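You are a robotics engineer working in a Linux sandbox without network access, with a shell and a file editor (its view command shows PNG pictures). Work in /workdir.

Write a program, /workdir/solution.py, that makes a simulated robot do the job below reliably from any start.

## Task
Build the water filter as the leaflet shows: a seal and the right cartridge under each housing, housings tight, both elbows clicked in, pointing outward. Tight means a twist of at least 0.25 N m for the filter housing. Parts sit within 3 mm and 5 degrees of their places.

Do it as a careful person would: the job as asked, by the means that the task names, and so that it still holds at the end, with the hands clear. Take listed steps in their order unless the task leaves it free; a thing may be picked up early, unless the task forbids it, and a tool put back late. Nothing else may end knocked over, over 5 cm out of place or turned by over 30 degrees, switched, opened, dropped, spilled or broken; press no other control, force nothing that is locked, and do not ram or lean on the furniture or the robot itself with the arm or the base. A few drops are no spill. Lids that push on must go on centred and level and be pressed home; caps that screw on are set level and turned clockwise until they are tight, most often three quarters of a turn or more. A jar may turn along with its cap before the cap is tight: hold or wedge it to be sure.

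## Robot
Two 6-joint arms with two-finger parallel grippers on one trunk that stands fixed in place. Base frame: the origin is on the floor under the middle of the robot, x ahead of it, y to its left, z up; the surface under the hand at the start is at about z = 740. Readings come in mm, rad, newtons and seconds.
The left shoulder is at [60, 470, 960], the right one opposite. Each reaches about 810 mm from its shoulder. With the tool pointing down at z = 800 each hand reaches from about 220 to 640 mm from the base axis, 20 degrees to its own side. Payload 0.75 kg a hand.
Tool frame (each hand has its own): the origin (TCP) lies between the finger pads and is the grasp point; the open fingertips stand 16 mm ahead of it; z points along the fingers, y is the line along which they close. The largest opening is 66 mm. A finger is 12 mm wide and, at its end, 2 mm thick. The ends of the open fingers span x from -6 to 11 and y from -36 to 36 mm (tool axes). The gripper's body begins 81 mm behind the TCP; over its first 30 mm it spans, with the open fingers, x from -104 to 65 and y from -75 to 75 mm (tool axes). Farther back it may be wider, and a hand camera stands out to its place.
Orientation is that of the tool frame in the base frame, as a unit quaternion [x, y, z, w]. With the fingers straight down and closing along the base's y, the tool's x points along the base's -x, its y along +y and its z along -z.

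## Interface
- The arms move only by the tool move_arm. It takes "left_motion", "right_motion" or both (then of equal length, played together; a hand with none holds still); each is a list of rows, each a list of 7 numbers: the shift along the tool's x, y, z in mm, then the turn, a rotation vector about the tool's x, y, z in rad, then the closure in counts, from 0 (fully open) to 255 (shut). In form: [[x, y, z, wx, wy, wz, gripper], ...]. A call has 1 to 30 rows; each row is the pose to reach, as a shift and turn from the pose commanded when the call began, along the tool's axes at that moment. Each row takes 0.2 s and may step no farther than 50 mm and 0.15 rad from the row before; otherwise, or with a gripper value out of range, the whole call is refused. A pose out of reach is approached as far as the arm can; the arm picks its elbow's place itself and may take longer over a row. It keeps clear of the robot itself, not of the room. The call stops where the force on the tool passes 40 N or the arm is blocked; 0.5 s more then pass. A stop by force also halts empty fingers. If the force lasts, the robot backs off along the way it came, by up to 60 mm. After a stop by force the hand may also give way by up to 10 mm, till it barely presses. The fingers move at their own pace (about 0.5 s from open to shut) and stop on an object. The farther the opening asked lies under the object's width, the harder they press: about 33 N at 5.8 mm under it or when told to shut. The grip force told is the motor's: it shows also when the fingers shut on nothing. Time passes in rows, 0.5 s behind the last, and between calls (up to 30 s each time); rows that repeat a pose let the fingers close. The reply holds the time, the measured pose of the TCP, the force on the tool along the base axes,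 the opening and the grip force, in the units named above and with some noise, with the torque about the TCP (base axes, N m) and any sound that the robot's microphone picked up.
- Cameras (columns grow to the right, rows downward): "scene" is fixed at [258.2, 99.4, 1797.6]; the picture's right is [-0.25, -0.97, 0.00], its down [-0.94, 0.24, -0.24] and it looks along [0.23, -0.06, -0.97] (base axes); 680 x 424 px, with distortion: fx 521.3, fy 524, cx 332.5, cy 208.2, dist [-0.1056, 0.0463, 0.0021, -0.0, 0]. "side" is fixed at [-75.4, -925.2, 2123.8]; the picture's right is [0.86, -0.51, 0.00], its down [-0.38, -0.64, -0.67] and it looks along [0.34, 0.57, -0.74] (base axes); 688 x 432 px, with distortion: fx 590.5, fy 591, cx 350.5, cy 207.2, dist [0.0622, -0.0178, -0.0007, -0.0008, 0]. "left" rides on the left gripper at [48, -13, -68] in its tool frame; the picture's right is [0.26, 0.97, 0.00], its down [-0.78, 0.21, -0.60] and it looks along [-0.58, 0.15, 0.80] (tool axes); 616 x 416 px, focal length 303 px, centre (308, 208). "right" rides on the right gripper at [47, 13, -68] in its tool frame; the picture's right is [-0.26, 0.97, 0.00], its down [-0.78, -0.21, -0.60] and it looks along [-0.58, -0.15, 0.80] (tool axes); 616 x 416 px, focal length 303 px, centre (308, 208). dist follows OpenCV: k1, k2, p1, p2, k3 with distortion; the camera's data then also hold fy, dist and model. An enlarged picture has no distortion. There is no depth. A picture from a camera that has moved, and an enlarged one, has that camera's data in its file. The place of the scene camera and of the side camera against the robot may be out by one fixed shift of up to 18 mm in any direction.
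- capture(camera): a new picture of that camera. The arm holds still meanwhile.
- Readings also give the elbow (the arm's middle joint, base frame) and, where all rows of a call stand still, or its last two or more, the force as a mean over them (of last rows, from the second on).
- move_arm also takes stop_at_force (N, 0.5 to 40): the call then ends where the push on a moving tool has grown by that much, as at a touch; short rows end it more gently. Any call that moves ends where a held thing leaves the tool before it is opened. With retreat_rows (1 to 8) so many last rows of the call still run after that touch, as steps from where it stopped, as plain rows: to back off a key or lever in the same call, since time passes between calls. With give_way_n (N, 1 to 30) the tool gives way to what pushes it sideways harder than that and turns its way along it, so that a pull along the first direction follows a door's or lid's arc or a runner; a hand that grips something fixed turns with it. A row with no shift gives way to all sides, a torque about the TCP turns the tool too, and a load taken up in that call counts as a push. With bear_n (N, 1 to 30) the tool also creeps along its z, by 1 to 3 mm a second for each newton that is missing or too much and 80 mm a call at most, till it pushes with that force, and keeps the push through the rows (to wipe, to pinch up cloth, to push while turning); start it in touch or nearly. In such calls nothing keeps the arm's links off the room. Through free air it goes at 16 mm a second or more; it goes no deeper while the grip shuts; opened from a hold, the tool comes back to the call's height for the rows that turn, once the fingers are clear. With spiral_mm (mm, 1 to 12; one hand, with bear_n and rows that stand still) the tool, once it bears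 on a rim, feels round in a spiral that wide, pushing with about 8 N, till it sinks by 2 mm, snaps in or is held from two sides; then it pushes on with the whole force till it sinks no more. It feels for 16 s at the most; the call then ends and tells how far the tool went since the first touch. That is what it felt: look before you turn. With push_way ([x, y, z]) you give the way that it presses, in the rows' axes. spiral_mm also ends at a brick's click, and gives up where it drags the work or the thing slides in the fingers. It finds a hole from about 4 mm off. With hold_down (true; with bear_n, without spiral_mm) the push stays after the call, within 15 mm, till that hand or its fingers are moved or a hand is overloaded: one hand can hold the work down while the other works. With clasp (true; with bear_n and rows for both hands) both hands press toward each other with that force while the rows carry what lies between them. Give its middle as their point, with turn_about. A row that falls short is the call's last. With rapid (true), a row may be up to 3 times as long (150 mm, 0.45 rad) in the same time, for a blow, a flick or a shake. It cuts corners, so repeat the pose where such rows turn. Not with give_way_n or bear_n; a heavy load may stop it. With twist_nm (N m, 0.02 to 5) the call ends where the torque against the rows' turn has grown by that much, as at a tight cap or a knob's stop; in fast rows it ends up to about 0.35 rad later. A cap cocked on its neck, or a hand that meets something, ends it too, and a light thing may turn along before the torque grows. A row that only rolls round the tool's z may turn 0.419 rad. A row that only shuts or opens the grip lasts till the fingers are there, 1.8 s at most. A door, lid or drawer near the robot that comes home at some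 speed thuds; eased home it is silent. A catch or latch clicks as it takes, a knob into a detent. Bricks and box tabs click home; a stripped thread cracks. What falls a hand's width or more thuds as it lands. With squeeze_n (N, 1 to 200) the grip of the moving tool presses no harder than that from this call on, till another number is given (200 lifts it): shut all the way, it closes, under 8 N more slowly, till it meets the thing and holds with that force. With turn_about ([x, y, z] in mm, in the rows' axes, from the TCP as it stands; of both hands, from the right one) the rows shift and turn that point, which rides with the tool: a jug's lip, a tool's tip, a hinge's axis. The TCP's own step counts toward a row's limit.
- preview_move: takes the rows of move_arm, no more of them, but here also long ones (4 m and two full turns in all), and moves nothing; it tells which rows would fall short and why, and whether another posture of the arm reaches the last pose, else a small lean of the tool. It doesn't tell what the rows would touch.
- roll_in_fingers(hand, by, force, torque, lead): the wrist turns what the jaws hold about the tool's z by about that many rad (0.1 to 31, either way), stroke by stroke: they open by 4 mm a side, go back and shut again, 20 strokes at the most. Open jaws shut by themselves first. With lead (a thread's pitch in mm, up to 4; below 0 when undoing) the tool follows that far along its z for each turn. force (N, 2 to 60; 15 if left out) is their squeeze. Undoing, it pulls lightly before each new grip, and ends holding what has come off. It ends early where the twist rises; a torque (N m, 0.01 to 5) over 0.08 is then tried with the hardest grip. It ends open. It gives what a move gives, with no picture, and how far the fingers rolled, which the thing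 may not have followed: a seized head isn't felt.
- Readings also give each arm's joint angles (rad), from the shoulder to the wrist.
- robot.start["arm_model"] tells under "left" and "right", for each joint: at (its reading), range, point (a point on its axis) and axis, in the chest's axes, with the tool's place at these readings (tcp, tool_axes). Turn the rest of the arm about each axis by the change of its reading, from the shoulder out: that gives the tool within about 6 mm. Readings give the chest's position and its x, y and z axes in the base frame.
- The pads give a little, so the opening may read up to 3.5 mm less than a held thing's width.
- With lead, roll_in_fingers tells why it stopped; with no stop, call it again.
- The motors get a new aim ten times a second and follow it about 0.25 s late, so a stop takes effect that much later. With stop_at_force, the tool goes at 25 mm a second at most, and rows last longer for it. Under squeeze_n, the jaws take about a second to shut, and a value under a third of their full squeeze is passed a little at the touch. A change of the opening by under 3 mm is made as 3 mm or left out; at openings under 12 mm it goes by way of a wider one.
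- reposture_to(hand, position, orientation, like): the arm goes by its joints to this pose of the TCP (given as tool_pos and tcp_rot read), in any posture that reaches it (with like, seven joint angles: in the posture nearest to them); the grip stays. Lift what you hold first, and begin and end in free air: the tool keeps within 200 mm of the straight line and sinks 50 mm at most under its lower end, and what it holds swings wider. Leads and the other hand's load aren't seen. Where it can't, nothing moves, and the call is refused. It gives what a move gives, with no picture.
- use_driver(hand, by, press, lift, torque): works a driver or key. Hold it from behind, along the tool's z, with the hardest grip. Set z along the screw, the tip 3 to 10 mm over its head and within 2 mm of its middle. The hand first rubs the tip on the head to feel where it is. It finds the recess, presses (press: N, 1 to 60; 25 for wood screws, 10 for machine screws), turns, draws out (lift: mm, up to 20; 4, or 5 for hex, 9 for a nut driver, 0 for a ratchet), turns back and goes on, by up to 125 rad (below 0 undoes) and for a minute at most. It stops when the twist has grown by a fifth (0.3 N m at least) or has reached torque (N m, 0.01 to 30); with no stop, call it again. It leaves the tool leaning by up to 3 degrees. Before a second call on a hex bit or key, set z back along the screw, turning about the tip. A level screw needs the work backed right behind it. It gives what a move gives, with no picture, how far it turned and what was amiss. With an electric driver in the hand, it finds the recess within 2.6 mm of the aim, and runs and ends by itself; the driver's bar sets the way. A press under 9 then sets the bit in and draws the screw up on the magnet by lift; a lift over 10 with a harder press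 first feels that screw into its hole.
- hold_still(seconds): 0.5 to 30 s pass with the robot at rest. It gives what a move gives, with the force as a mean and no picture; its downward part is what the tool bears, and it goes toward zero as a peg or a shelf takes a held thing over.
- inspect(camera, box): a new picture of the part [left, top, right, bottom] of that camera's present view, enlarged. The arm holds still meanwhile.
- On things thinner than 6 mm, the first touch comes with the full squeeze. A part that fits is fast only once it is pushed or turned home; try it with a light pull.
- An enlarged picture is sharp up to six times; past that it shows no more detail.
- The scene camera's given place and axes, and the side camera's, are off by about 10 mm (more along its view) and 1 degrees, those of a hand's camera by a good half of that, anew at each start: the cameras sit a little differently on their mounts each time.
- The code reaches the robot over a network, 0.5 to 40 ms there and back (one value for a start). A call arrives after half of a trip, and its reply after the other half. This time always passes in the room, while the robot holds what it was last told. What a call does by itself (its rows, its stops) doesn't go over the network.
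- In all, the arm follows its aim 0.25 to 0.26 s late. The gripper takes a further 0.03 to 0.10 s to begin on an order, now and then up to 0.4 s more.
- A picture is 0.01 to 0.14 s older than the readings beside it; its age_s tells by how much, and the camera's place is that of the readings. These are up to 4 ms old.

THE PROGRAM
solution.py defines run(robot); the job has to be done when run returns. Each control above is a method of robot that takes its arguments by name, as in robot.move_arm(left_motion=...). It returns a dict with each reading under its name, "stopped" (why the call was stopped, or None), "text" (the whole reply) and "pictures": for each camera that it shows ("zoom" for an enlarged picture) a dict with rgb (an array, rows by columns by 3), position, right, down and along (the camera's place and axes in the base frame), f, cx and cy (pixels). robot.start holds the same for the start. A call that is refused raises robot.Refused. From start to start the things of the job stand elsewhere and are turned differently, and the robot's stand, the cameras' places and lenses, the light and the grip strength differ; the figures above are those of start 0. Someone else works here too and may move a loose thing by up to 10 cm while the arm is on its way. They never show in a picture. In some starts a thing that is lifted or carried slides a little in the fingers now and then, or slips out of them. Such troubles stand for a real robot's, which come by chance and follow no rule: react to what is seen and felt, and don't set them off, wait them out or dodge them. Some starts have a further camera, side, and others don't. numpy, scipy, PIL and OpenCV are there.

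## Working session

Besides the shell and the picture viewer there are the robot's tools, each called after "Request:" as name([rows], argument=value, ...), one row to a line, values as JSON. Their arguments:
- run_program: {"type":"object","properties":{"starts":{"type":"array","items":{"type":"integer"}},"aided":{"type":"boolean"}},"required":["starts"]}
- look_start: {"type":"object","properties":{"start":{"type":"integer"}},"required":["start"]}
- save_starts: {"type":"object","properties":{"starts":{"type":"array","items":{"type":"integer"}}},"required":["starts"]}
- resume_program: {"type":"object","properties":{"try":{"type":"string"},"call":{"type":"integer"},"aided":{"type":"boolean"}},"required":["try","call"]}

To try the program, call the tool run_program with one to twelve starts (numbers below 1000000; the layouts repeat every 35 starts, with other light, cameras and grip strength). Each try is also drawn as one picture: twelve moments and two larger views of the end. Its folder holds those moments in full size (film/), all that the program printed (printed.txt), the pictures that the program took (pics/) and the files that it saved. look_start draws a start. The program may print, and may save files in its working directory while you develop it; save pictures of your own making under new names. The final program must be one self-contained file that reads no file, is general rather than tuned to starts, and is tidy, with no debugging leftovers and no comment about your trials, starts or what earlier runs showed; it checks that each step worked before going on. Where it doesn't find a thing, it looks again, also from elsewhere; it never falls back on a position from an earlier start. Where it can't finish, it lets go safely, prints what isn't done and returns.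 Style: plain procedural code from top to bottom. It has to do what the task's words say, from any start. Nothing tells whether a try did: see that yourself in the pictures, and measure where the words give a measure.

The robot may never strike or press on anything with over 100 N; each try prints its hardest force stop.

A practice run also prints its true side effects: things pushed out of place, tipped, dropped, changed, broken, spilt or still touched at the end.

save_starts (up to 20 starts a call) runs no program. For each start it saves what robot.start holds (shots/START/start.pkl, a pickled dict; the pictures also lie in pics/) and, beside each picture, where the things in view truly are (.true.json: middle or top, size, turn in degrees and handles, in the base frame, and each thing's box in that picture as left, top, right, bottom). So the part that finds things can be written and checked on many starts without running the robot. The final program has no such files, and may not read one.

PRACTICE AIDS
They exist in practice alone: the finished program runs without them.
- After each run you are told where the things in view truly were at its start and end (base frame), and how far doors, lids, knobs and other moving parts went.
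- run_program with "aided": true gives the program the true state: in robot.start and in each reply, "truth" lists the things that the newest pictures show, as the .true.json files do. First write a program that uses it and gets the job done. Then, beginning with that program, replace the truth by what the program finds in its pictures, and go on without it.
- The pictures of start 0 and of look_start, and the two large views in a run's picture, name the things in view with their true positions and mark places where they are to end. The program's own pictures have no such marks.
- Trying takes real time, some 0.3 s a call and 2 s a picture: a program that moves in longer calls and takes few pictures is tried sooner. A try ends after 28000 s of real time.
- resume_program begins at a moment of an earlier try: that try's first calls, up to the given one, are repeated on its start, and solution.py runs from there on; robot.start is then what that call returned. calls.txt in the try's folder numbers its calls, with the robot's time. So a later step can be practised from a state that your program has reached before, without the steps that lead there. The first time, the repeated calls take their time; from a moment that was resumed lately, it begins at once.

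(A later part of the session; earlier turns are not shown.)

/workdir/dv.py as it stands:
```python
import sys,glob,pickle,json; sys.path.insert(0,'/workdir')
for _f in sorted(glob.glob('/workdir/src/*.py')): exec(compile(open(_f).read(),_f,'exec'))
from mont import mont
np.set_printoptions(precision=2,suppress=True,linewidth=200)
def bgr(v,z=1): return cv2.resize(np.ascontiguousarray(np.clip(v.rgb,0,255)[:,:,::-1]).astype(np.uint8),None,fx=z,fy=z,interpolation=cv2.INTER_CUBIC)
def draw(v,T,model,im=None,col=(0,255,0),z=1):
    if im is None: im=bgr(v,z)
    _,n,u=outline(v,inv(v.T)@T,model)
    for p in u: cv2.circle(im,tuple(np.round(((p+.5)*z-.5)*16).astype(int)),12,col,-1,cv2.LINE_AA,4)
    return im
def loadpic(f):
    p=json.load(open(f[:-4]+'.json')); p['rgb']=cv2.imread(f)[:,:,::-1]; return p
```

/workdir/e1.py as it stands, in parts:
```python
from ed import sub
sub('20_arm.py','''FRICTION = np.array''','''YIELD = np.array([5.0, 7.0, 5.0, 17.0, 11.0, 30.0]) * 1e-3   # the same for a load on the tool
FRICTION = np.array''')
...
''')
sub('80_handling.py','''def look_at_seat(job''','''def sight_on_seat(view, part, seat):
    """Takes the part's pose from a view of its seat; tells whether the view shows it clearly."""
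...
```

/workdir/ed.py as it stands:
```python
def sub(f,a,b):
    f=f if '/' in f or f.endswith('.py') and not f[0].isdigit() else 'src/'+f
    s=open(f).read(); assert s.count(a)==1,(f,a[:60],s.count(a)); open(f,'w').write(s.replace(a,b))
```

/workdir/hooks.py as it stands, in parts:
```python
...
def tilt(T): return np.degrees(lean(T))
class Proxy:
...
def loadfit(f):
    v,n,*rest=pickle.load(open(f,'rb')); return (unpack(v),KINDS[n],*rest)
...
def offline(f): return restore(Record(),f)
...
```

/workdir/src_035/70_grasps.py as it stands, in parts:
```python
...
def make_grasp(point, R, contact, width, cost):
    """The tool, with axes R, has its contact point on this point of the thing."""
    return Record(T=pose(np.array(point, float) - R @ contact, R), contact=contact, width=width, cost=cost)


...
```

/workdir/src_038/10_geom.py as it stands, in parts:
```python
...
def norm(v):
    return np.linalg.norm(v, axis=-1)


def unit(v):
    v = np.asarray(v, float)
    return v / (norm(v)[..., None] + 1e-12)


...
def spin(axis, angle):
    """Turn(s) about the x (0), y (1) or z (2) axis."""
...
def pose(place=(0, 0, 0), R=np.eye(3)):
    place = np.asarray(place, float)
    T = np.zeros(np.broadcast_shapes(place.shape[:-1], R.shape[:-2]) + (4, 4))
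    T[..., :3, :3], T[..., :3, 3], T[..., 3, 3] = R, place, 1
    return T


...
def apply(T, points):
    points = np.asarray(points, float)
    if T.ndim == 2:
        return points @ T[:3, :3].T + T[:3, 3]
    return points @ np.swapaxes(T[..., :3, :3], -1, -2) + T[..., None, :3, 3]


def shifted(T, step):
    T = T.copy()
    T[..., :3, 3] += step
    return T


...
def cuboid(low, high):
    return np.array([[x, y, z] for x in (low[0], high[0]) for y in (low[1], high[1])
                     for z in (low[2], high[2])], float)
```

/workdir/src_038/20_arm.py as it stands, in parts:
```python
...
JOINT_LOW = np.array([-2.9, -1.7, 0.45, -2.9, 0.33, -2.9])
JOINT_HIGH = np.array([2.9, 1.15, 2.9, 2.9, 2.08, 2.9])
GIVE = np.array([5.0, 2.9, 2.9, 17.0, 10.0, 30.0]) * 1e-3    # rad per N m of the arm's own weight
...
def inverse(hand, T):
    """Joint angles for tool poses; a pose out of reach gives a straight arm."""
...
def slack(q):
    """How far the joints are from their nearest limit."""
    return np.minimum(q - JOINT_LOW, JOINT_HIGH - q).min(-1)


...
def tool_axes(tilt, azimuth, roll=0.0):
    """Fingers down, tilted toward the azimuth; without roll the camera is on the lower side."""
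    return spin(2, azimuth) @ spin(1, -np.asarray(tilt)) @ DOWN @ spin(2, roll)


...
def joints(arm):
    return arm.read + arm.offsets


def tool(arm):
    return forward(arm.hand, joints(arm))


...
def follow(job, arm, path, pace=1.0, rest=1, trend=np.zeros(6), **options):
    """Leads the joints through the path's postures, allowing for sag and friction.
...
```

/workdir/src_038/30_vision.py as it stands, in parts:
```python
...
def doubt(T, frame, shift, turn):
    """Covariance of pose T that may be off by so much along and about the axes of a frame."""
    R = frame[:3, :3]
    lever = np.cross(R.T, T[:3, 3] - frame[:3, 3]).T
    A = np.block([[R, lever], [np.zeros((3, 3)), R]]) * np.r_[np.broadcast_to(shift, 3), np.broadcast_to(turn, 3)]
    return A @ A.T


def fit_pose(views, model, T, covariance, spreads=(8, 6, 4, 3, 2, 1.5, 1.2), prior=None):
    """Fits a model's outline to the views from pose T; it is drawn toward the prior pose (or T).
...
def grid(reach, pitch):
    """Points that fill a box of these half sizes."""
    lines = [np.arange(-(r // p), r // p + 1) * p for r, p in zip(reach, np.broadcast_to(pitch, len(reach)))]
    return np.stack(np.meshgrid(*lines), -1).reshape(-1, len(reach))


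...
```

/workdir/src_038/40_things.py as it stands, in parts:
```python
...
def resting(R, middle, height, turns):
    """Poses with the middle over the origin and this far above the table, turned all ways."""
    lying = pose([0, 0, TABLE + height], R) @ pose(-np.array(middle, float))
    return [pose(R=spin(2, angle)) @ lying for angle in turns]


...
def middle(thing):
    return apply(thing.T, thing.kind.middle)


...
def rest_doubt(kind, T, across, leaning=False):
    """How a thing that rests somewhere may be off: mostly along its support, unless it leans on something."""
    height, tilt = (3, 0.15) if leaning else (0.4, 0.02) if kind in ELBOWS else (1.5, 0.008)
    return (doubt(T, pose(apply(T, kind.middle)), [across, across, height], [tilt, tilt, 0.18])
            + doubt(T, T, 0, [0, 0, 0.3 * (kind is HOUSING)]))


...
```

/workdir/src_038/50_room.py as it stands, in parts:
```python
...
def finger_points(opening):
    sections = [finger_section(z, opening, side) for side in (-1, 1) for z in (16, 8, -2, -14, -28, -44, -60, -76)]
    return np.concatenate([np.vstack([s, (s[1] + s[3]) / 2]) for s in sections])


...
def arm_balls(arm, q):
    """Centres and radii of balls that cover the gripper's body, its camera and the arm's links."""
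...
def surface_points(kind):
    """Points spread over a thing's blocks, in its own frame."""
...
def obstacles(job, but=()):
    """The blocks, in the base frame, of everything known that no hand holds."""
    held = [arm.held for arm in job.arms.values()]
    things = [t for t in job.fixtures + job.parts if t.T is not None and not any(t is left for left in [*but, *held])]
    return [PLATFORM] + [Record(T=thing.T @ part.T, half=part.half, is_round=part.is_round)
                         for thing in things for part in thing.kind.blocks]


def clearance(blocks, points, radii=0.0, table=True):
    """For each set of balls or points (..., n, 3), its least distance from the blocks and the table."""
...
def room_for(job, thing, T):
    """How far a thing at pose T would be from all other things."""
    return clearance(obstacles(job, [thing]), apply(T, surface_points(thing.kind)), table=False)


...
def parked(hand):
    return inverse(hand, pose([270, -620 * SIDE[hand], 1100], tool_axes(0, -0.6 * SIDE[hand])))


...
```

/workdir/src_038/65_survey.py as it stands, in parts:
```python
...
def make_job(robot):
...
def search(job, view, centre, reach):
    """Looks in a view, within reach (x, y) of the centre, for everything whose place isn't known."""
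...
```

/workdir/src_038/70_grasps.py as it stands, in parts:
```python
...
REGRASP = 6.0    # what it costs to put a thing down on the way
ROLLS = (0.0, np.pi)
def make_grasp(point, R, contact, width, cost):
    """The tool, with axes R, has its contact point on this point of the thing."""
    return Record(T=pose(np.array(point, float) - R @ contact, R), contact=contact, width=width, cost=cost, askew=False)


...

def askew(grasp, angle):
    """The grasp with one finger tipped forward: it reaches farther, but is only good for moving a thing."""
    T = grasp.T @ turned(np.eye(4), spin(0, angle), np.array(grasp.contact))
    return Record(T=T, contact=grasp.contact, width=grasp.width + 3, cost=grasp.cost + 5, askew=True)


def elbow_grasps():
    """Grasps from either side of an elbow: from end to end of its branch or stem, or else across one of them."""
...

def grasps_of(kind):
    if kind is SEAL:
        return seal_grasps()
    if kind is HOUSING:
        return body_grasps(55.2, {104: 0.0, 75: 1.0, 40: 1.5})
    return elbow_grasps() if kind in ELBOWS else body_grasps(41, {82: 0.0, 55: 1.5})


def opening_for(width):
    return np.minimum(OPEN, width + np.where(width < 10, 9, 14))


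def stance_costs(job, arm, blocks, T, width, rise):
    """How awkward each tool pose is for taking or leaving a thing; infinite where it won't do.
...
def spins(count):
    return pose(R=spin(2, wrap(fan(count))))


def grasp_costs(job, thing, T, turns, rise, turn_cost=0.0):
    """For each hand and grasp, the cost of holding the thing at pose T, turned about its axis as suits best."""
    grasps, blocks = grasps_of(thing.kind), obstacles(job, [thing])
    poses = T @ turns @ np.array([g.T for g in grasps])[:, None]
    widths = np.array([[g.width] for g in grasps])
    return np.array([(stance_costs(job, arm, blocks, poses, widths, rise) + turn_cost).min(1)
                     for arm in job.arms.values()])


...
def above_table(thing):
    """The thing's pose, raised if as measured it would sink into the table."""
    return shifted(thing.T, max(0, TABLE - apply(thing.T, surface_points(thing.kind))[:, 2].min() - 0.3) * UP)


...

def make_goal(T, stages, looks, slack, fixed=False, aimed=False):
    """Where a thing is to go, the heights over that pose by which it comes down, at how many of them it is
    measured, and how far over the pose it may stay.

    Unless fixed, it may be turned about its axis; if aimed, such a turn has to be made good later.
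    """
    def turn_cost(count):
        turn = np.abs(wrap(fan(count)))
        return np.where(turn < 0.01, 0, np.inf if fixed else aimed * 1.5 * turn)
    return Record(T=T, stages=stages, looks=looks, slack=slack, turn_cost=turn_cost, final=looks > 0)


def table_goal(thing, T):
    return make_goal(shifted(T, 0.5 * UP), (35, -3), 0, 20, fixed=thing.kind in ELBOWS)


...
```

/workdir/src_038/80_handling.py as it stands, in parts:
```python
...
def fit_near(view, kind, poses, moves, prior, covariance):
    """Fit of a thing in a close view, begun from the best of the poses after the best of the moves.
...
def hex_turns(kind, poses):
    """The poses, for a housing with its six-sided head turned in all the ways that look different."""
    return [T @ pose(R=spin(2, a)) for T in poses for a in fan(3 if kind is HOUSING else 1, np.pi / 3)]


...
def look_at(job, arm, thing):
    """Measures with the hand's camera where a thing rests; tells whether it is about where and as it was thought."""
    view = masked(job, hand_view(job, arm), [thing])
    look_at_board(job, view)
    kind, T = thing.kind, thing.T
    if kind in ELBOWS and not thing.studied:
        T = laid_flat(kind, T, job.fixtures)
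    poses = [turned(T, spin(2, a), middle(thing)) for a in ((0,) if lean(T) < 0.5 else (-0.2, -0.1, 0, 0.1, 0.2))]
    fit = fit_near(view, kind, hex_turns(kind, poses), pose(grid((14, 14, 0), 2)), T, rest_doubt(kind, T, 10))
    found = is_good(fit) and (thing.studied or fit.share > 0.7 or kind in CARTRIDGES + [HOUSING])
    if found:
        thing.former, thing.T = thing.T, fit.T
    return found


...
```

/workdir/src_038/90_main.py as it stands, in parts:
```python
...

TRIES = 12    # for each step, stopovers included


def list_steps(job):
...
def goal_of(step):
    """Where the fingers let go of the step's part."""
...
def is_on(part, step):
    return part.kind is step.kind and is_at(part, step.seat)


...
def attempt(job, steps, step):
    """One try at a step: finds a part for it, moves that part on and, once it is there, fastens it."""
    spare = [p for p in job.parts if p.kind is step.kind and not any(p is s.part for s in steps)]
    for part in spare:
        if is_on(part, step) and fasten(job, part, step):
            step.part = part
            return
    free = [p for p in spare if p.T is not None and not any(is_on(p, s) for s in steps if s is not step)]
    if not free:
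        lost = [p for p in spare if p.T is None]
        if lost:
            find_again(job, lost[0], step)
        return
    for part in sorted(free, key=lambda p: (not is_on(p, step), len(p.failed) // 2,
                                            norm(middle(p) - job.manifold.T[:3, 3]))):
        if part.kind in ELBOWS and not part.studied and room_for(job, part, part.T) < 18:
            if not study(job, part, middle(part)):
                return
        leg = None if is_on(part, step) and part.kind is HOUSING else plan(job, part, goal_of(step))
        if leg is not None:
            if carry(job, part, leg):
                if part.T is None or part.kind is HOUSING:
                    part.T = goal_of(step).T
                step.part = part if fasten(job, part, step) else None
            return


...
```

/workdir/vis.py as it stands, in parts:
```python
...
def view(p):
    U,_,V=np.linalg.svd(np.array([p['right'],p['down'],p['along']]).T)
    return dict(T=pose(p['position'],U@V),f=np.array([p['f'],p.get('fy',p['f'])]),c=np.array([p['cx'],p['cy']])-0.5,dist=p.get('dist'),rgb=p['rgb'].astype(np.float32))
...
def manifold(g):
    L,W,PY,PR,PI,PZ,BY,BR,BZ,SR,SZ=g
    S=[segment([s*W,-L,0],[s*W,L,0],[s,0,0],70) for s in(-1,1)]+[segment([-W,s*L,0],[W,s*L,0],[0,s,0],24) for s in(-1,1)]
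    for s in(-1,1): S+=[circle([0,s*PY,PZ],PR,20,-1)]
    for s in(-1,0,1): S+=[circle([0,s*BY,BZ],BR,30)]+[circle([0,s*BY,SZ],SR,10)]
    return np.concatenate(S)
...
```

View /workdir/v/m.jpg

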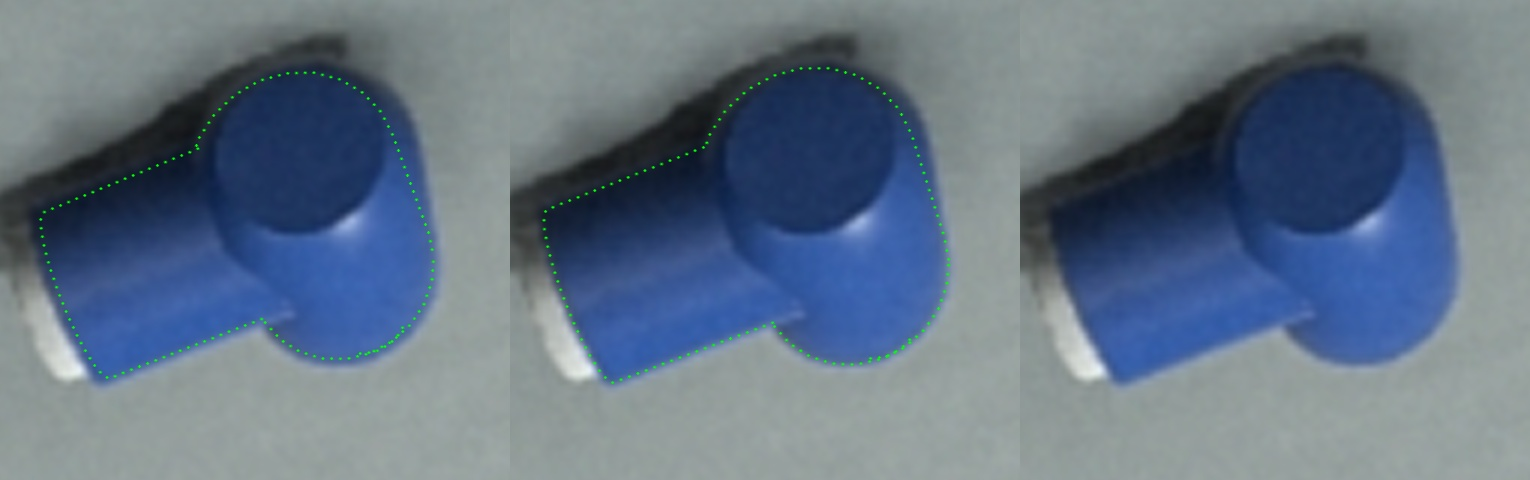

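```bash
cd /workdir && python - <<'E' 2>/dev/null
import re,glob
from hooks import *
rows=[]
for d in sorted(glob.glob('runs/03[78]_start*')):
    s=int(d.split('start')[1]); txt=open(d+'/log.txt').read()
    m=re.search(r'calibrate c\d+ right.*\] \[\s*([-\d.]+)\s+([-\d.]+)',txt); M=np.array([float(m[1]),float(m[2])])
    off=np.round((M-[480,0])/50)*50+[480,0]-M; last=None
    for f in sorted(glob.glob(d+'/fit*.pkl')):
        _,n,poses,moves,prior,cov,r,caller,tr=pickle.load(open(f,'rb'))
        if caller=='look_at' and tr and r.share>0.6 and 'elbow' in n:
            v,kind,*_=loadfit(f)
            e=np.array([float(x) for x in re.search(r'\[(.*?)\]',tr)[1].split()])
            p=apply(r.T,kind.middle)
            if last is not None and norm(p-last)<5: continue
            last=p
            fr=fit_pose([v],kind.model,r.T,doubt(r.T,r.T@pose(kind.middle),30,0.03),(3,2,2,1.5,1.2,1,1,1))
            ray=unit(p-v.T[:3,3]); dd=(apply(fr.T,kind.middle)-p)@ray
            rows.append((norm(p[:2]-M),norm(p[:2]-[60,-470]),ray[2],norm(p-v.T[:3,3]),dd,dd*ray[2],e[2],(e[:2]-off)@unit(ray[:2]),s))
rows=np.array(sorted(rows))
print('dman dsh rayz dist dfree dz  ez  eray start')
for r in rows: print('%4.0f %4.0f %5.2f %4.0f %5.1f %5.1f %5.1f %5.1f %d'%tuple(r))
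E
```

```text
dman dsh rayz dist dfree dz  ez  eray start
 141  537 -1.00  144   1.9  -1.9   0.4  -0.3 3
 173  478 -0.87  149  -0.7   0.6   0.3  -0.1 14
 176  478 -0.94  155  -0.1   0.1   0.3  -0.5 7
 179  475 -0.94  153   1.6  -1.5   0.3  -0.4 60
 180  483 -0.86  160   3.3  -2.9   0.4  -1.5 5
 181  476 -0.95  150   0.5  -0.5   0.3  -0.8 60
 182  480 -0.95  128  -0.3   0.3   0.3  -2.4 8
 183  479 -0.96  146   0.6  -0.5   0.3  -2.0 10
 183  480 -0.95  150   0.2  -0.2   0.3  -1.7 11
 183  479 -0.83  127   1.6  -1.3   0.4   1.0 22
 183  478 -0.99  148   2.3  -2.2   0.4   0.1 13
 183  478 -0.64  137   1.1  -0.7   0.3  -1.9 8
 184  480 -0.95  151   0.5  -0.5   0.3   0.4 5
 184  479 -0.96  123   0.4  -0.4   0.3   0.1 33
 185  477 -0.96  150   0.5  -0.5   0.3   0.4 16
 185  585 -0.81  146   3.0  -2.4   0.4   0.6 3
 186  583 -0.92  127   2.1  -1.9   0.4  -1.3 22
 186  481 -0.79  151   0.5  -0.4   0.3  -0.9 6
 187  586 -0.49  134  -1.0   0.5   0.1  -1.4 33
 204  480 -0.72  138   0.7  -0.5   0.3   0.2 12
 205  542 -0.97  143  -0.3   0.3   0.3   1.6 34
 207  478 -0.99  134   1.4  -1.4   0.3   0.8 12
 211  539 -0.54  151  -0.8   0.4   0.3  -2.9 23
 212  543 -0.95  150   1.9  -1.8   0.4   0.3 28
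 212  536 -0.97  140  -0.1   0.1   0.3  -0.4 32
 212  541 -0.95  149   2.0  -1.9   0.4   0.5 28
 223  450 -0.95  142   0.9  -0.8   0.3  -1.1 18
 231  483 -0.55  136   0.5  -0.3   0.3  -3.3 19
 236  483 -0.98  142   1.7  -1.7   0.4  -1.6 15
 236  483 -0.94  140  -0.7   0.7   0.3   0.9 15
 237  479 -0.97  136   0.4  -0.4   0.3  -1.0 37
 259  450 -0.99  141   1.3  -1.3   0.3   0.8 9
 279  369 -0.52  156  -0.2   0.1   0.3  -3.2 11
 303  335 -0.98  153   1.9  -1.8   0.3  -0.1 60
 306  430 -0.98  139   2.0  -2.0   0.3   0.8 34
 313  394 -0.98  153   2.4  -2.3   0.3   0.8 23
 315  353 -0.96  151   0.9  -0.9   0.3   2.3 16
 319  352 -0.99  140   1.0  -1.0   0.3  -3.9 34
 329  499 -0.94  142  -0.1   0.1  -1.0  -2.4 15
 360  311 -0.81  144   0.1  -0.0   0.3  -1.6 3
 370  338 -0.96  140   2.2  -2.1   0.3   0.6 9
 385  647 -0.62  133   0.4  -0.3   0.3   2.9 8
 392  294 -0.87  156  -0.4   0.4   0.3  -2.7 6
 394  376 -0.93  138   1.4  -1.3   0.3  -0.9 37
 401  644 -0.72  135  -0.3   0.2   0.2  -4.2 12
 414  657 -0.96  146   2.2  -2.1   0.3  -2.9 32
 418  611 -0.95  143   0.4  -0.4   0.2  -0.5 18
 428  366 -0.95  127   0.6  -0.6  -0.7  -2.2 22
 433  341 -0.97  151   1.3  -1.3   0.3  -0.0 60
 434  370 -0.91  154   5.1  -4.7   0.3  -1.6 6
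 447  471 -0.96  141   1.2  -1.1  -0.9   0.5 18
 447  653 -0.87  144   1.7  -1.5  -2.5  -1.9 23
 448  381 -0.93  153   0.9  -0.8  -0.3  -3.5 7
 449  324 -0.94  131   0.2  -0.1   1.3  -3.8 8
 450  440 -0.95  137   0.7  -0.7  -1.5  -4.8 9
 451  353 -0.91  156   2.4  -2.2   0.4  -0.5 14
 453  578 -0.99  137  -0.3   0.3  -2.5   3.4 9
 457  503 -0.91  140   1.6  -1.5  -0.4   0.9 19
 465  366 -0.90  151   3.2  -2.9   0.4  -0.8 10
 467  338 -0.94  155   7.0  -6.6   0.3   1.7 3
 473  636 -0.95  150   7.2  -6.9   0.4   2.7 13
 473  462 -0.96  153   2.4  -2.3   0.4   1.2 5
 480  533 -0.84  144   1.7  -1.5  -1.7  -1.8 15
 483  598 -0.84  129  -2.1   1.8   0.2   0.6 22
 487  321 -0.94  131   0.9  -0.8  -2.1  -0.9 12
 489  452 -0.80  154   0.6  -0.5   2.2  -0.4 13
 490  674 -0.50  134  -0.9   0.4  -0.2   1.4 33
 491  460 -0.97  138   2.2  -2.2   0.3  -0.2 37
 496  496 -0.98  154   3.2  -3.1   0.3  -2.7 16
 507  530 -0.92  139   1.1  -1.0  -1.8   1.1 32
 512  730 -0.35  171  -6.0   2.1  -0.3 -16.7 28
 512  731 -0.32  168  -7.0   2.3  -0.3 -17.6 28
 514  422 -0.96  150   1.0  -0.9   0.3   0.5 11
 514  615 -0.97  137   1.0  -1.0   0.9  -1.2 34
 518  565 -0.86  154   4.8  -4.2   0.4   3.6 5
 519  519 -0.95  147  -2.3   2.2   0.2  -0.7 28
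 520  519 -0.95  153  -2.1   2.0   0.2  -1.0 28
 520  416 -0.93  145   1.8  -1.7   0.3   4.2 10
 529  373 -0.97  153   2.1  -2.1   0.3  -2.3 7
 529  683 -0.55  160  -2.4   1.3   0.2  -7.7 23
 535  491 -0.98  122   0.2  -0.2   0.3  -0.0 33
 539  658 -0.48  160   0.8  -0.4   0.3   4.0 11
 565  638 -0.55  133   3.1  -1.7   0.5   4.8 19
```

```bash
cd /workdir && cat > dbg14.py <<'E'
from hooks import *
import time
job=offline(sys.argv[1]); th=[p for p in job.parts if p.kind is ELBOWS[int(sys.argv[2])]][0]; arm=job.arms['right']
print(th.T, job.fixtures[2].T)
gs=grasps_of(th.kind); blocks=obstacles(job,[th]); T0=above_table(th); print(len(gs))
for g in gs:
    T=T0@g.T
    if T[2,2]>-0.25 or abs(T[2,1])>0.6: continue
    q=inverse('right',T)
    if slack(q)<0: continue
    f=finger_points(opening_for(g.width)); tip=f[:,2]>-5
    print(g.width,g.askew,'tilt %.0f side %.0f'%(180-tilt(T),np.degrees(np.arcsin(T[2,1]))),'slack %.2f'%slack(q),'tips %.1f (table only %.1f) fingers %.1f body %.1f'%(clearance(blocks,apply(T,f[tip])),clearance([],apply(T,f[tip])),clearance(blocks,apply(T,f[~tip])),clearance(blocks,*arm_balls(arm,q))))
E
python dbg14.py runs/038_start14/state_a743.pkl 1
```

```text
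[[  -0.74    0.61    0.29  693.3 ]
 [   0.24   -0.18    0.96 -514.81]
 [   0.63    0.77   -0.02  747.42]
 [   0.      0.      0.      1.  ]] [[  -0.4     0.92   -0.    661.72]
 [  -0.92   -0.4    -0.   -391.53]
 [  -0.      0.      1.    739.72]
 [   0.      0.      0.      1.  ]]
304
43.7 False tilt 21 side 1 slack 0.12 tips 1.6 (table only 2.8) fingers 19.3 body 60.0
15.7 False tilt 21 side -17 slack 0.16 tips 1.8 (table only 9.5) fingers 17.4 body 60.0
15.7 False tilt 16 side 1 slack 0.10 tips 5.9 (table only 13.6) fingers 21.1 body 60.0
43.7 False tilt 21 side -1 slack 0.11 tips 2.3 (table only 2.7) fingers 20.7 body 35.0
15.7 False tilt 21 side 17 slack 0.17 tips 1.8 (table only 9.4) fingers 20.0 body 60.0
15.7 False tilt 16 side -1 slack 0.10 tips 5.8 (table only 13.5) fingers 23.5 body 60.0
15.7 False tilt 22 side -18 slack 0.02 tips 1.4 (table only 9.1) fingers 17.2 body 60.0
```

```bash
cd /workdir && python - <<'E'
from ed import sub
f='70_grasps.py'
sub(f,'''    return Record(T=pose(np.array(point, float) - R @ contact, R), contact=contact, width=width, cost=cost, askew=False)
''','''    return Record(T=pose(np.array(point, float) - R @ contact, R), contact=contact, width=width, cost=cost)
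''')
s=open('src/'+f).read()
a=s.index('def askew(grasp, angle):'); b=s.index('def grasps_of(kind):')
s=s[:a]+'''def elbow_grasps(step=10, skews=(-0.4, 0, 0.4), slants=(0,)):
    """Grasps from either side of an elbow: from end to end of its branch or stem, or else across one of them.

    Skews turn the grasps across; slants tip one finger of the others forward, which reaches farther.
    """
    grasps, swap, contact = [], spin(1, np.pi / 2), [PAD, 0, 11.7]
    for side, roll in product((np.pi / 2, -np.pi / 2), ROLLS):
        extra = 0.5 * (roll > 0)
        for tilt, slant in product(np.radians(np.arange(30, 151, step)), slants):
            R = tool_axes(tilt, side, roll) @ spin(0, slant)
            grasps += [make_grasp([8, 0, 18.1], R, contact, 34 + 7 * abs(slant), extra + 12 * abs(slant)),
                       make_grasp([0, 0, 6.15], swap @ R, contact, 43.7, 1.5 + extra + 12 * abs(slant))]
        for tilt, skew in product(np.radians(np.arange(85, 146, 1.5 * step)), skews):
            R, S = tool_axes(tilt, side + skew, roll), swap @ tool_axes(np.pi - tilt, side + skew, roll)
            grasps += [make_grasp([0, 0, 3.5], R, contact, 18, 3.5 + extra),
                       make_grasp([16.5, 0, 18.1], S, contact, 15.7, 3 + extra)]
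    return grasps


'''+s[b:]
a=s.index('def grasp_costs(job'); b=s.index('def make_goal(')
s=s[:a]+'''def grasp_costs(job, thing, grasps, T, turns, rise=35, turn_cost=0.0):
    """For each hand and grasp, the cost of holding the thing at pose T, turned about its axis as suits best."""
    blocks = obstacles(job, [thing])
    poses = T @ turns @ np.array([g.T for g in grasps])[:, None]
    widths = np.array([[g.width] for g in grasps])
    return np.array([(stance_costs(job, arm, blocks, poses, widths, rise) + turn_cost).min(1)
                     for arm in job.arms.values()])


def stopovers(job, thing, rests=None):
    """Poses on free parts of the table in which a thing may be put down on its way: at rest, or else as given."""
    spots = grid((60, 300, 0), 30) + np.r_[job.manifold.T[0, 3] - 175, 0, TABLE]
    blocks = obstacles(job, [thing])
    room = np.min([[np.min(norm(apply(part.T, cuboid(-part.half, part.half) * [1, t, 1])[:, :2] - spot[:2]))
                    for spot in spots] for part in blocks for t in (0, 0.5, 1)], 0)
    chosen = []
    for spot in spots[np.argsort(0.12 * np.abs(spots[:, 1]) - np.minimum(room, 130))]:
        if len(chosen) < 4 and all(norm(spot - other) > 100 for other in chosen):
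            chosen.append(spot)
    if rests is None:
        rests = thing.kind.rests
        rests = rests[::2] if thing.kind in ELBOWS else rests[:1] + rests[1::len(rests) // 12 or 1]
    poses = [shifted(rest, spot * [1, 1, 0]) for spot in chosen for rest in rests]
    return [T for T in poses if room_for(job, thing, T) > 20]


def lowest(thing):
    return apply(thing.T, surface_points(thing.kind))[:, 2].min()


def above_table(thing):
    """The thing's pose, raised if as measured it would sink into the table."""
    return shifted(thing.T, max(0, TABLE - lowest(thing) - 0.3) * UP)


def setback(thing, hand, grasp):
    """What speaks against a grasp from the tries that failed: the more, the more alike they were."""
    return sum((norm(grasp.T[:3, 3] - move.grasp.T[:3, 3]) < 12) * (abs(grasp.width - move.grasp.width) < 3)
               * (1.5 + 1.5 * (hand == move.arm.hand) + 1.5 * np.allclose(grasp.T, move.grasp.T))
               for move in thing.failed)


def pick_costs(job, thing, grasps, turns):
    """For each hand and grasp, the cost of taking the thing up from where it is."""
    own = np.array([[grasp.cost + setback(thing, hand, grasp) for grasp in grasps] for hand in job.arms])
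    return own + grasp_costs(job, thing, grasps, above_table(thing), turns)


def cheapest_leg(job, thing, grasps, costs, goals):
    """The leg for the least of the costs, which are given by goal, hand and grasp; or None."""
    if not np.isfinite(costs).any():
        return None
    k, h, g = np.unravel_index(costs.argmin(), costs.shape)
    return Record(arm=list(job.arms.values())[h], grasp=grasps[g], goal=goals[k], cost=costs.min())


def plan(job, thing, goal):
    """The first leg of the cheapest way to bring a thing to its goal, or None.

    A leg names the arm, the grasp and where the thing goes: the goal, or a stopover on the table.
    """
    grasps = grasps_of(thing.kind)
    own = np.array([g.cost for g in grasps])
    free = spins(1 if thing.kind in ELBOWS else 36)
    first = pick_costs(job, thing, grasps, free)
    last = grasp_costs(job, thing, grasps, goal.T, spins(36), goal.stages[0], goal.turn_cost(36))
    stops = [table_goal(thing, T) for T in stopovers(job, thing)] if (first + last).min() > REGRASP + 2 else []
    rest = last[None]
    if stops:
        middles = np.array([grasp_costs(job, thing, grasps, stop.T, free[::2]) for stop in stops])
        onward = REGRASP + (middles + own + last).min((1, 2))
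        onward = np.minimum(onward, REGRASP + (middles + own + (middles + onward[:, None, None]).min(0)).min((1, 2)))
        rest = np.concatenate([rest, middles + onward[:, None, None]])
    return cheapest_leg(job, thing, grasps, first + rest, [goal] + stops)


def plan_shift(job, elbow):
    """A leg that moves an elbow that is hard to get at, just as it lies, to a free part of the table; or None."""
    grasps = elbow_grasps(5, np.linspace(-1.5, 1.5, 13), (-0.4, -0.2, 0, 0.2, 0.4))
    first = pick_costs(job, elbow, grasps, spins(1))
    best = np.argsort(first.min(0))[:30]
    grasps = [grasps[k] for k in best]
    attitudes_now = resting(elbow.T[:3, :3], elbow.kind.middle, middle(elbow)[2] - lowest(elbow), fan(8))
    stops = [table_goal(elbow, T) for T in stopovers(job, elbow, attitudes_now)]
    costs = np.array([first[:, best] + grasp_costs(job, elbow, grasps, stop.T, spins(1)) for stop in stops])
    return cheapest_leg(job, elbow, grasps, costs, stops)


'''+s[b:]
s=s.replace('def cheapest_leg(job, thing, grasps','def cheapest_leg(job, grasps').replace('cheapest_leg(job, thing, grasps','cheapest_leg(job, grasps').replace('cheapest_leg(job, elbow, grasps','cheapest_leg(job, grasps').replace('attitudes_now','as_it_lies')
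open('src/'+f,'w').write(s)
sub('90_main.py','''        leg = None if is_on(part, step) and part.kind is HOUSING else plan(job, part, goal_of(step))
''','''        leg = None if is_on(part, step) and part.kind is HOUSING else plan(job, part, goal_of(step))
        if part.kind in ELBOWS and not is_on(part, step) and (leg is None or leg.cost > AWKWARD):
            leg = plan_shift(job, part) or leg
''')
sub('90_main.py','''TRIES = 12    # for each step, stopovers included
''','''TRIES = 12      # for each step, stopovers included
AWKWARD = 28    # cost of a way, beyond which an elbow is first moved into the open
''')
sub('80_handling.py','''    fit = fit_near(view, kind, hex_turns(kind, poses), pose(grid((14, 14, 0), 2)), T, rest_doubt(kind, T, 10))
''','''    shallow = 1 + unit(middle(thing) - view.T[:3, 3])[2]
    covariance = rest_doubt(kind, T, 4 if kind in ELBOWS else 10) + doubt(T, np.eye(4), [0, 0, 5 * shallow], 0)
    fit = fit_near(view, kind, hex_turns(kind, poses), pose(grid((14, 14, 0), 2)), T, covariance)
''')
E
grep -h " plan c" runs/03[78]_*/log.txt | grep elbow | grep -o "cost [0-9.]*" | awk '{print int($2)}' | sort -n | uniq -c | tr '\n' ';'
cat > dbg15.py <<'E'
from hooks import *
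import time
def show(l,th): return l and f"{l.arm.hand} tilt {180-tilt(th.T@l.grasp.T):.0f} side {np.degrees(np.arcsin((th.T@l.grasp.T)[2,1])):.0f} w {l.grasp.width} cost {l.cost:.1f} to {l.goal.T[:3,3].round()} {l.goal.final}"
for f,k in (('038_start14/state_a743',1),('038_start28/state_a766',1),('038_start28/state_a759',1)):
    job=offline(f'runs/{f}.pkl'); th=[p for p in job.parts if p.kind is ELBOWS[k]][0]; th.failed=[]
    t=time.time(); l=plan(job,th,goal_of(job.steps[9+k])); print(f,show(l,th),'%.1f s'%(time.time()-t))
    t=time.time(); l=plan_shift(job,th); print('   shift',show(l,th),'%.1f s'%(time.time()-t))
E
python dbg15.py
```

```text
      1 3;     24 4;     14 5;      6 6;      1 8;      7 11;     12 12;      6 13;      2 14;      1 15;      4 16;      1 17;      2 18;      1 20;      1 21;      1 22;      1 25;      1 28;      1 30;      1 34;      1 38;      1 43;      1 47;      1 52;      1 56;      1 61;      1 65;038_start14/state_a743 None 2.1 s
   shift right tilt 16 side 1 w 15.7 cost 4.9 to [ 235. -141.  750.] False 0.5 s
038_start28/state_a766 None 1.7 s
   shift None 0.3 s
038_start28/state_a759 right tilt 49 side 12 w 34 cost 17.6 to [533. -92. 788.] True 1.8 s
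   shift right tilt 42 side 5 w 36.8 cost 12.1 to [ 285. -117.  753.] False 0.5 s
```

```bash
cd /workdir && cat > dbg16.py <<'E'
from hooks import *
job=offline('runs/038_start28/state_a766.pkl'); th=[p for p in job.parts if p.kind is ELBOWS[1]][0]; th.failed=[]
grasps = elbow_grasps(5, np.linspace(-1.5, 1.5, 13), (-0.4, -0.2, 0, 0.2, 0.4))
for d in (690,705,715,725,735,745,755):
    o=[]
    for rest in th.kind.rests[:24]:
        th.T=shifted(rest,[60+d,-470,0]); c=pick_costs(job,th,grasps,spins(1)).min(); o.append('%3.0f'%c if np.isfinite(c) else '  -')
    print(d,*o)
arm=job.arms['right']
for roll in ROLLS:
  for t in (35,40,45,50,55,60):
    T=make_grasp([0,0,749],tool_axes(np.radians(t),0,roll),[PAD,0,11.7],0,0).T
    for d in range(800,600,-1):
        q=inverse('right',shifted(T,[60+d,-470,0]))
        if q[2]>JOINT_LOW[2]: break
    c,r=arm_balls(arm,q); k=(c[:,2]-r).argmin()
    print(round(roll),t,'reach',d,q,'slack %.2f'%slack(q),'body %.1f'%clearance([],c,r),k,'tips %.1f'%clearance([],apply(T,finger_points(48))))
print(arm.mount[:3,3],arm.nominal_mount[:3,3])
E
python dbg16.py
```

```text
690   5   5   6  15   9   5   5   5   6   -   7   6   6   6   8   -   5   4   4   4   7  13   7   5
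705   6   6   -   -  12   8   9   8   -   -   -   7   8   8   9   -   9   5   6   6  12   -   -   6
715   -   8   -   -  17  10   9   -   -   -   -   9   -   8   -   -   -   -   -   9  13   -   -   8
725   -   -   -   -   -   -   -   -   -   -   -   -   -   -   -   -   -   -   -   -   -   -   -   -
735   -   -   -   -   -   -   -   -   -   -   -   -   -   -   -   -   -   -   -   -   -   -   -   -
745   -   -   -   -   -   -   -   -   -   -   -   -   -   -   -   -   -   -   -   -   -   -   -   -
755   -   -   -   -   -   -   -   -   -   -   -   -   -   -   -   -   -   -   -   -   -   -   -   -
0 35 reach 718 [0.   1.3  0.47 0.   0.76 0.  ] slack -0.15 body 32.4 18 tips 2.6
0 40 reach 732 [0.   1.32 0.47 0.   0.66 0.  ] slack -0.17 body 23.7 17 tips 2.5
0 45 reach 745 [0.   1.34 0.46 0.   0.55 0.  ] slack -0.19 body 14.3 17 tips 2.4
0 50 reach 756 [0.   1.36 0.46 0.   0.44 0.  ] slack -0.21 body 4.6 17 tips 2.4
0 55 reach 766 [0.   1.39 0.45 0.   0.34 0.  ] slack -0.24 body -5.1 17 tips 2.4
0 60 reach 773 [0.   1.41 0.47 0.   0.21 0.  ] slack -0.26 body -14.9 17 tips 2.5
3 35 reach 723 [0.   1.31 0.46 0.   0.76 3.14] slack -0.24 body 29.4 11 tips 2.7
3 40 reach 737 [0.   1.33 0.45 0.   0.66 3.14] slack -0.24 body 17.3 11 tips 2.6
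3 45 reach 749 [0.   1.35 0.46 0.   0.55 3.14] slack -0.24 body 5.0 11 tips 2.5
3 50 reach 759 [0.   1.37 0.47 0.   0.43 3.14] slack -0.24 body -7.6 11 tips 2.5
3 55 reach 768 [0.   1.39 0.47 0.   0.32 3.14] slack -0.24 body -20.3 11 tips 2.6
3 60 reach 775 [0.   1.42 0.47 0.   0.2  3.14] slack -0.27 body -33.0 11 tips 2.6
[ 56.28  13.88 -74.76] [ 47.8   12.56 -68.32]
```

```bash
cd /workdir && cat > solution.py <<'E'
import sys; sys.path.insert(0,'/workdir')
from hooks import *
def run(robot):
    robot=Proxy(robot); LIMIT[0]=40
    job=make_job(robot); arm=job.arms['right']
    follow(job, arm, [joints(arm) - [0, 0.25, 0, 0, 0, 0], parked(arm.hand)])
    follow(job, arm, [np.array([-0.3,0.9,0.6,0,0.6,0])],rest=2)
    for q2 in (1.1,1.15,1.18,1.2,1.21,1.22,1.23,1.24,1.26):
        q=np.array([-0.3,q2,0.55,0,0.6,0]); h=follow(job,arm,[q],0.4,rest=2)
        print(q2,h,inverse('right',arm.aim).round(3).tolist(),arm.read.round(3).tolist(),tool(arm)[:3,3].round(),[l for l in job.report.split('\n') if not l.startswith(('left_','right_','chest','time_s'))])
        if h: break
E
```

```text
(no output)
```

Request:
run_program(starts=[0], aided=true)

```text
start 0: the program ran to its end; ended at 21 s after 11 calls; force stops 0; side effects: none; picture: runs/039_start0/film.png
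truly, at the start (base frame, mm): seal ring middle [608.0, -218.0, 760.0], turned -101.0 degrees; sediment cartridge middle [345.0, 411.0, 791.0], turned 98.0 degrees; seal ring middle [590.0, -307.0, 760.0], turned -101.0 degrees; carbon cartridge middle [299.0, 122.0, 791.0], turned 134.0 degrees; seal ring middle [661.0, -274.0, 760.0], turned -101.0 degrees; softener cartridge middle [462.0, 309.0, 791.0], turned 166.0 degrees; filter housing middle [585.0, 73.0, 769.0], turned 110.0 degrees; filter housing middle [566.0, 261.0, 811.0], turned -72.0 degrees; filter housing middle [584.0, 397.0, 769.0], turned -106.0 degrees; red elbow middle [475.0, -287.0, 749.0], turned -68.0 degrees; blue elbow middle [454.0, -206.0, 750.0], turned 124.0 degrees; parts board middle [625.0, -300.0, 750.0], turned -101.0 degrees; leaflet middle [754.0, 63.0, 873.0], turned -88.0 degrees
truly, at the end (base frame, mm): seal ring middle [608.0, -218.0, 760.0], turned -101.0 degrees; sediment cartridge middle [345.0, 411.0, 791.0], turned 98.0 degrees; seal ring middle [590.0, -307.0, 760.0], turned -101.0 degrees; carbon cartridge middle [299.0, 122.0, 791.0], turned 134.0 degrees; seal ring middle [661.0, -274.0, 760.0], turned -101.0 degrees; softener cartridge middle [462.0, 309.0, 791.0], turned 166.0 degrees; filter housing middle [585.0, 73.0, 769.0], turned 110.0 degrees; filter housing middle [566.0, 261.0, 811.0], turned -72.0 degrees; filter housing middle [584.0, 397.0, 769.0], turned -106.0 degrees; red elbow middle [475.0, -287.0, 749.0], turned -68.0 degrees; blue elbow middle [454.0, -206.0, 750.0], turned 124.0 degrees; parts board middle [625.0, -300.0, 750.0], turned -101.0 degrees; leaflet middle [754.0, 63.0, 873.0], turned -88.0 degrees
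1.1 False [-0.304, 1.085, 0.529, 0.002, 0.596, 0.004] [-0.299, 1.097, 0.558, -0.005, 0.6, 0.003] [ 774. -691.  892.] ["right joints allow a turn about the tool's z of: [2.967, -2.967]"]
1.15 False [-0.304, 1.135, 0.529, 0.002, 0.597, -0.004] [-0.301, 1.164, 0.527, 0.002, 0.614, -0.007] [ 772. -691.  854.] ["right joints allow a turn about the tool's z of: [2.967, -2.967]"]
1.18 False [-0.296, 1.165, 0.545, -0.002, 0.593, 0.004] [-0.302, 1.185, 0.559, 0.0, 0.595, -0.007] [ 766. -690.  828.] ["right joints allow a turn about the tool's z of: [2.967, -2.967]"]
1.2 False [-0.296, 1.185, 0.529, -0.002, 0.597, 0.004] [-0.302, 1.195, 0.56, -0.003, 0.588, -0.003] [ 765. -690.  820.] ["right joints allow a turn about the tool's z of: [2.967, -2.967]"]
1.21 False [-0.296, 1.195, 0.529, 0.002, 0.597, 0.004] [-0.301, 1.206, 0.562, -0.003, 0.59, 0.002] [ 764. -689.  811.] ["right joints allow a turn about the tool's z of: [2.967, -2.967]"]
1.22 False [-0.296, 1.205, 0.529, 0.002, 0.597, -0.004] [-0.3, 1.224, 0.548, -0.002, 0.602, -0.002] [ 762. -688.  802.] ["right joints allow a turn about the tool's z of: [2.967, -2.967]"]
1.23 False [-0.296, 1.215, 0.545, 0.002, 0.593, 0.004] [-0.3, 1.226, 0.569, -0.003, 0.588, -0.002] [ 760. -687.  794.] ["right joints allow a turn about the tool's z of: [2.967, -2.967]"]
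1.24 False [-0.296, 1.225, 0.529, 0.002, 0.597, 0.004] [-0.3, 1.235, 0.565, -0.003, 0.595, -0.002] [ 758. -686.  788.] ["right joints allow a turn about the tool's z of: [2.967, -2.967]"]
1.26 False [-0.296, 1.245, 0.529, 0.002, 0.597, 0.004] [-0.3, 1.238, 0.613, -0.009, 0.556, 0.002] [ 753. -685.  770.] ["right joints allow a turn about the tool's z of: [0.0, 0.0]"]
```

```bash
cd /workdir && python - <<'E'
from ed import sub
sub('20_arm.py','np.array([2.9, 1.15, 2.9','np.array([2.9, 1.205, 2.9')
E
python dbg16.py | head -7; python dbg15.py
```

```text
690   4   4   5  11   6   4   4   4   4   -   6   4   5   5   6  19   3   3   3   3   5  11   5   4
705   5   5   7  17  10   5   5   5   9   -   8   6   6   6   8   -   5   4   5   4   9   -   8   5
715   6   6   -   -  11   8   8   6   -   -   -   7   7   7   9   -   9   5   5   5  12   -   -   6
725   7   8   -   -  17   9   9   -   -   -   -   9   -   8   -   -   -   6  12   8  13   -   -   8
735   -   -   -   -   -   -   -   -   -   -   -   -   9   -   -   -   -   -   -   -   -   -   -   -
745   -   -   -   -   -   -   -   -   -   -   -   -   -   -   -   -   -   -   -   -   -   -   -   -
755   -   -   -   -   -   -   -   -   -   -   -   -   -   -   -   -   -   -   -   -   -   -   -   -
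038_start14/state_a743 None 2.0 s
   shift right tilt 16 side -1 w 15.7 cost 4.3 to [316.  59. 750.] False 0.4 s
038_start28/state_a766 None 1.5 s
   shift right tilt 46 side -3 w 34 cost 15.2 to [320.  10. 750.] False 0.4 s
038_start28/state_a759 right tilt 49 side 12 w 34 cost 16.8 to [533. -92. 788.] True 1.6 s
   shift right tilt 37 side 3 w 35.4 cost 8.6 to [ 286. -127.  753.] False 0.4 s
```

```bash
cd /workdir && python - <<'E'
from ed import sub
f='70_grasps.py'
sub(f,'skews=(-0.4, 0, 0.4), slants=(0,)):','skews=(-0.4, 0, 0.4), slants=np.zeros((1, 3))):')
sub(f,'''    Skews turn the grasps across; slants tip one finger of the others forward, which reaches farther.
''','''    Skews turn the grasps across about their limb; slants (rotation vectors) set the others askew.
''')
sub(f,'''            R = tool_axes(tilt, side, roll) @ spin(0, slant)
            grasps += [make_grasp([8, 0, 18.1], R, contact, 34 + 7 * abs(slant), extra + 12 * abs(slant)),
                       make_grasp([0, 0, 6.15], swap @ R, contact, 43.7, 1.5 + extra + 12 * abs(slant))]
''','''            R, cost = rot(slant) @ tool_axes(tilt, side, roll), extra + 12 * norm(slant)
            grasps += [make_grasp([8, 0, 18.1], R, contact, 34 + 4 * norm(slant), cost),
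                       make_grasp([0, 0, 6.15], swap @ R, contact, 43.7, 1.5 + cost)]
''')
sub(f,'(-0.4, -0.2, 0, 0.2, 0.4))','grid((0, 0.5, 0.4), (1, 0.25, 0.2)))')
E
sed -i 's/(-0.4, -0.2, 0, 0.2, 0.4))/grid((0, 0.5, 0.4), (1, 0.25, 0.2)))/' dbg16.py; python dbg16.py | head -6; python dbg15.py
```

```text
690   4   4   5   8   6   4   4   4   4   7   6   4   5   5   6   7   3   3   3   3   5   9   5   4
705   5   5   7  10   8   5   5   5   8   9   8   6   6   6   8   8   5   4   5   4   8  11   8   5
715   6   6   9  12  11   8   8   6   9  12  10   7   7   7   9  11   7   5   5   5   9  12  10   6
725   7   8  11  14  17   9   9   -   -   -   -   9   -   8   -  12   9   6   9   8  11   -   -   8
735   -   -   -   -   -   -   -   -   -   -   -   -   9   -   -   -   -   -   -   -   -   -   -   -
745   -   -   -   -   -   -   -   -   -   -   -   -   -   -   -   -   -   -   -   -   -   -   -   -
038_start14/state_a743 None 2.2 s
   shift right tilt 16 side -1 w 15.7 cost 4.3 to [316.  59. 750.] False 0.7 s
038_start28/state_a766 None 1.7 s
   shift right tilt 46 side -3 w 34.0 cost 15.2 to [320.  10. 750.] False 0.6 s
038_start28/state_a759 right tilt 49 side 12 w 34.0 cost 16.8 to [533. -92. 788.] True 1.7 s
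   shift right tilt 38 side -1 w 34.8 cost 6.6 to [ 285. -117.  753.] False 0.6 s
```

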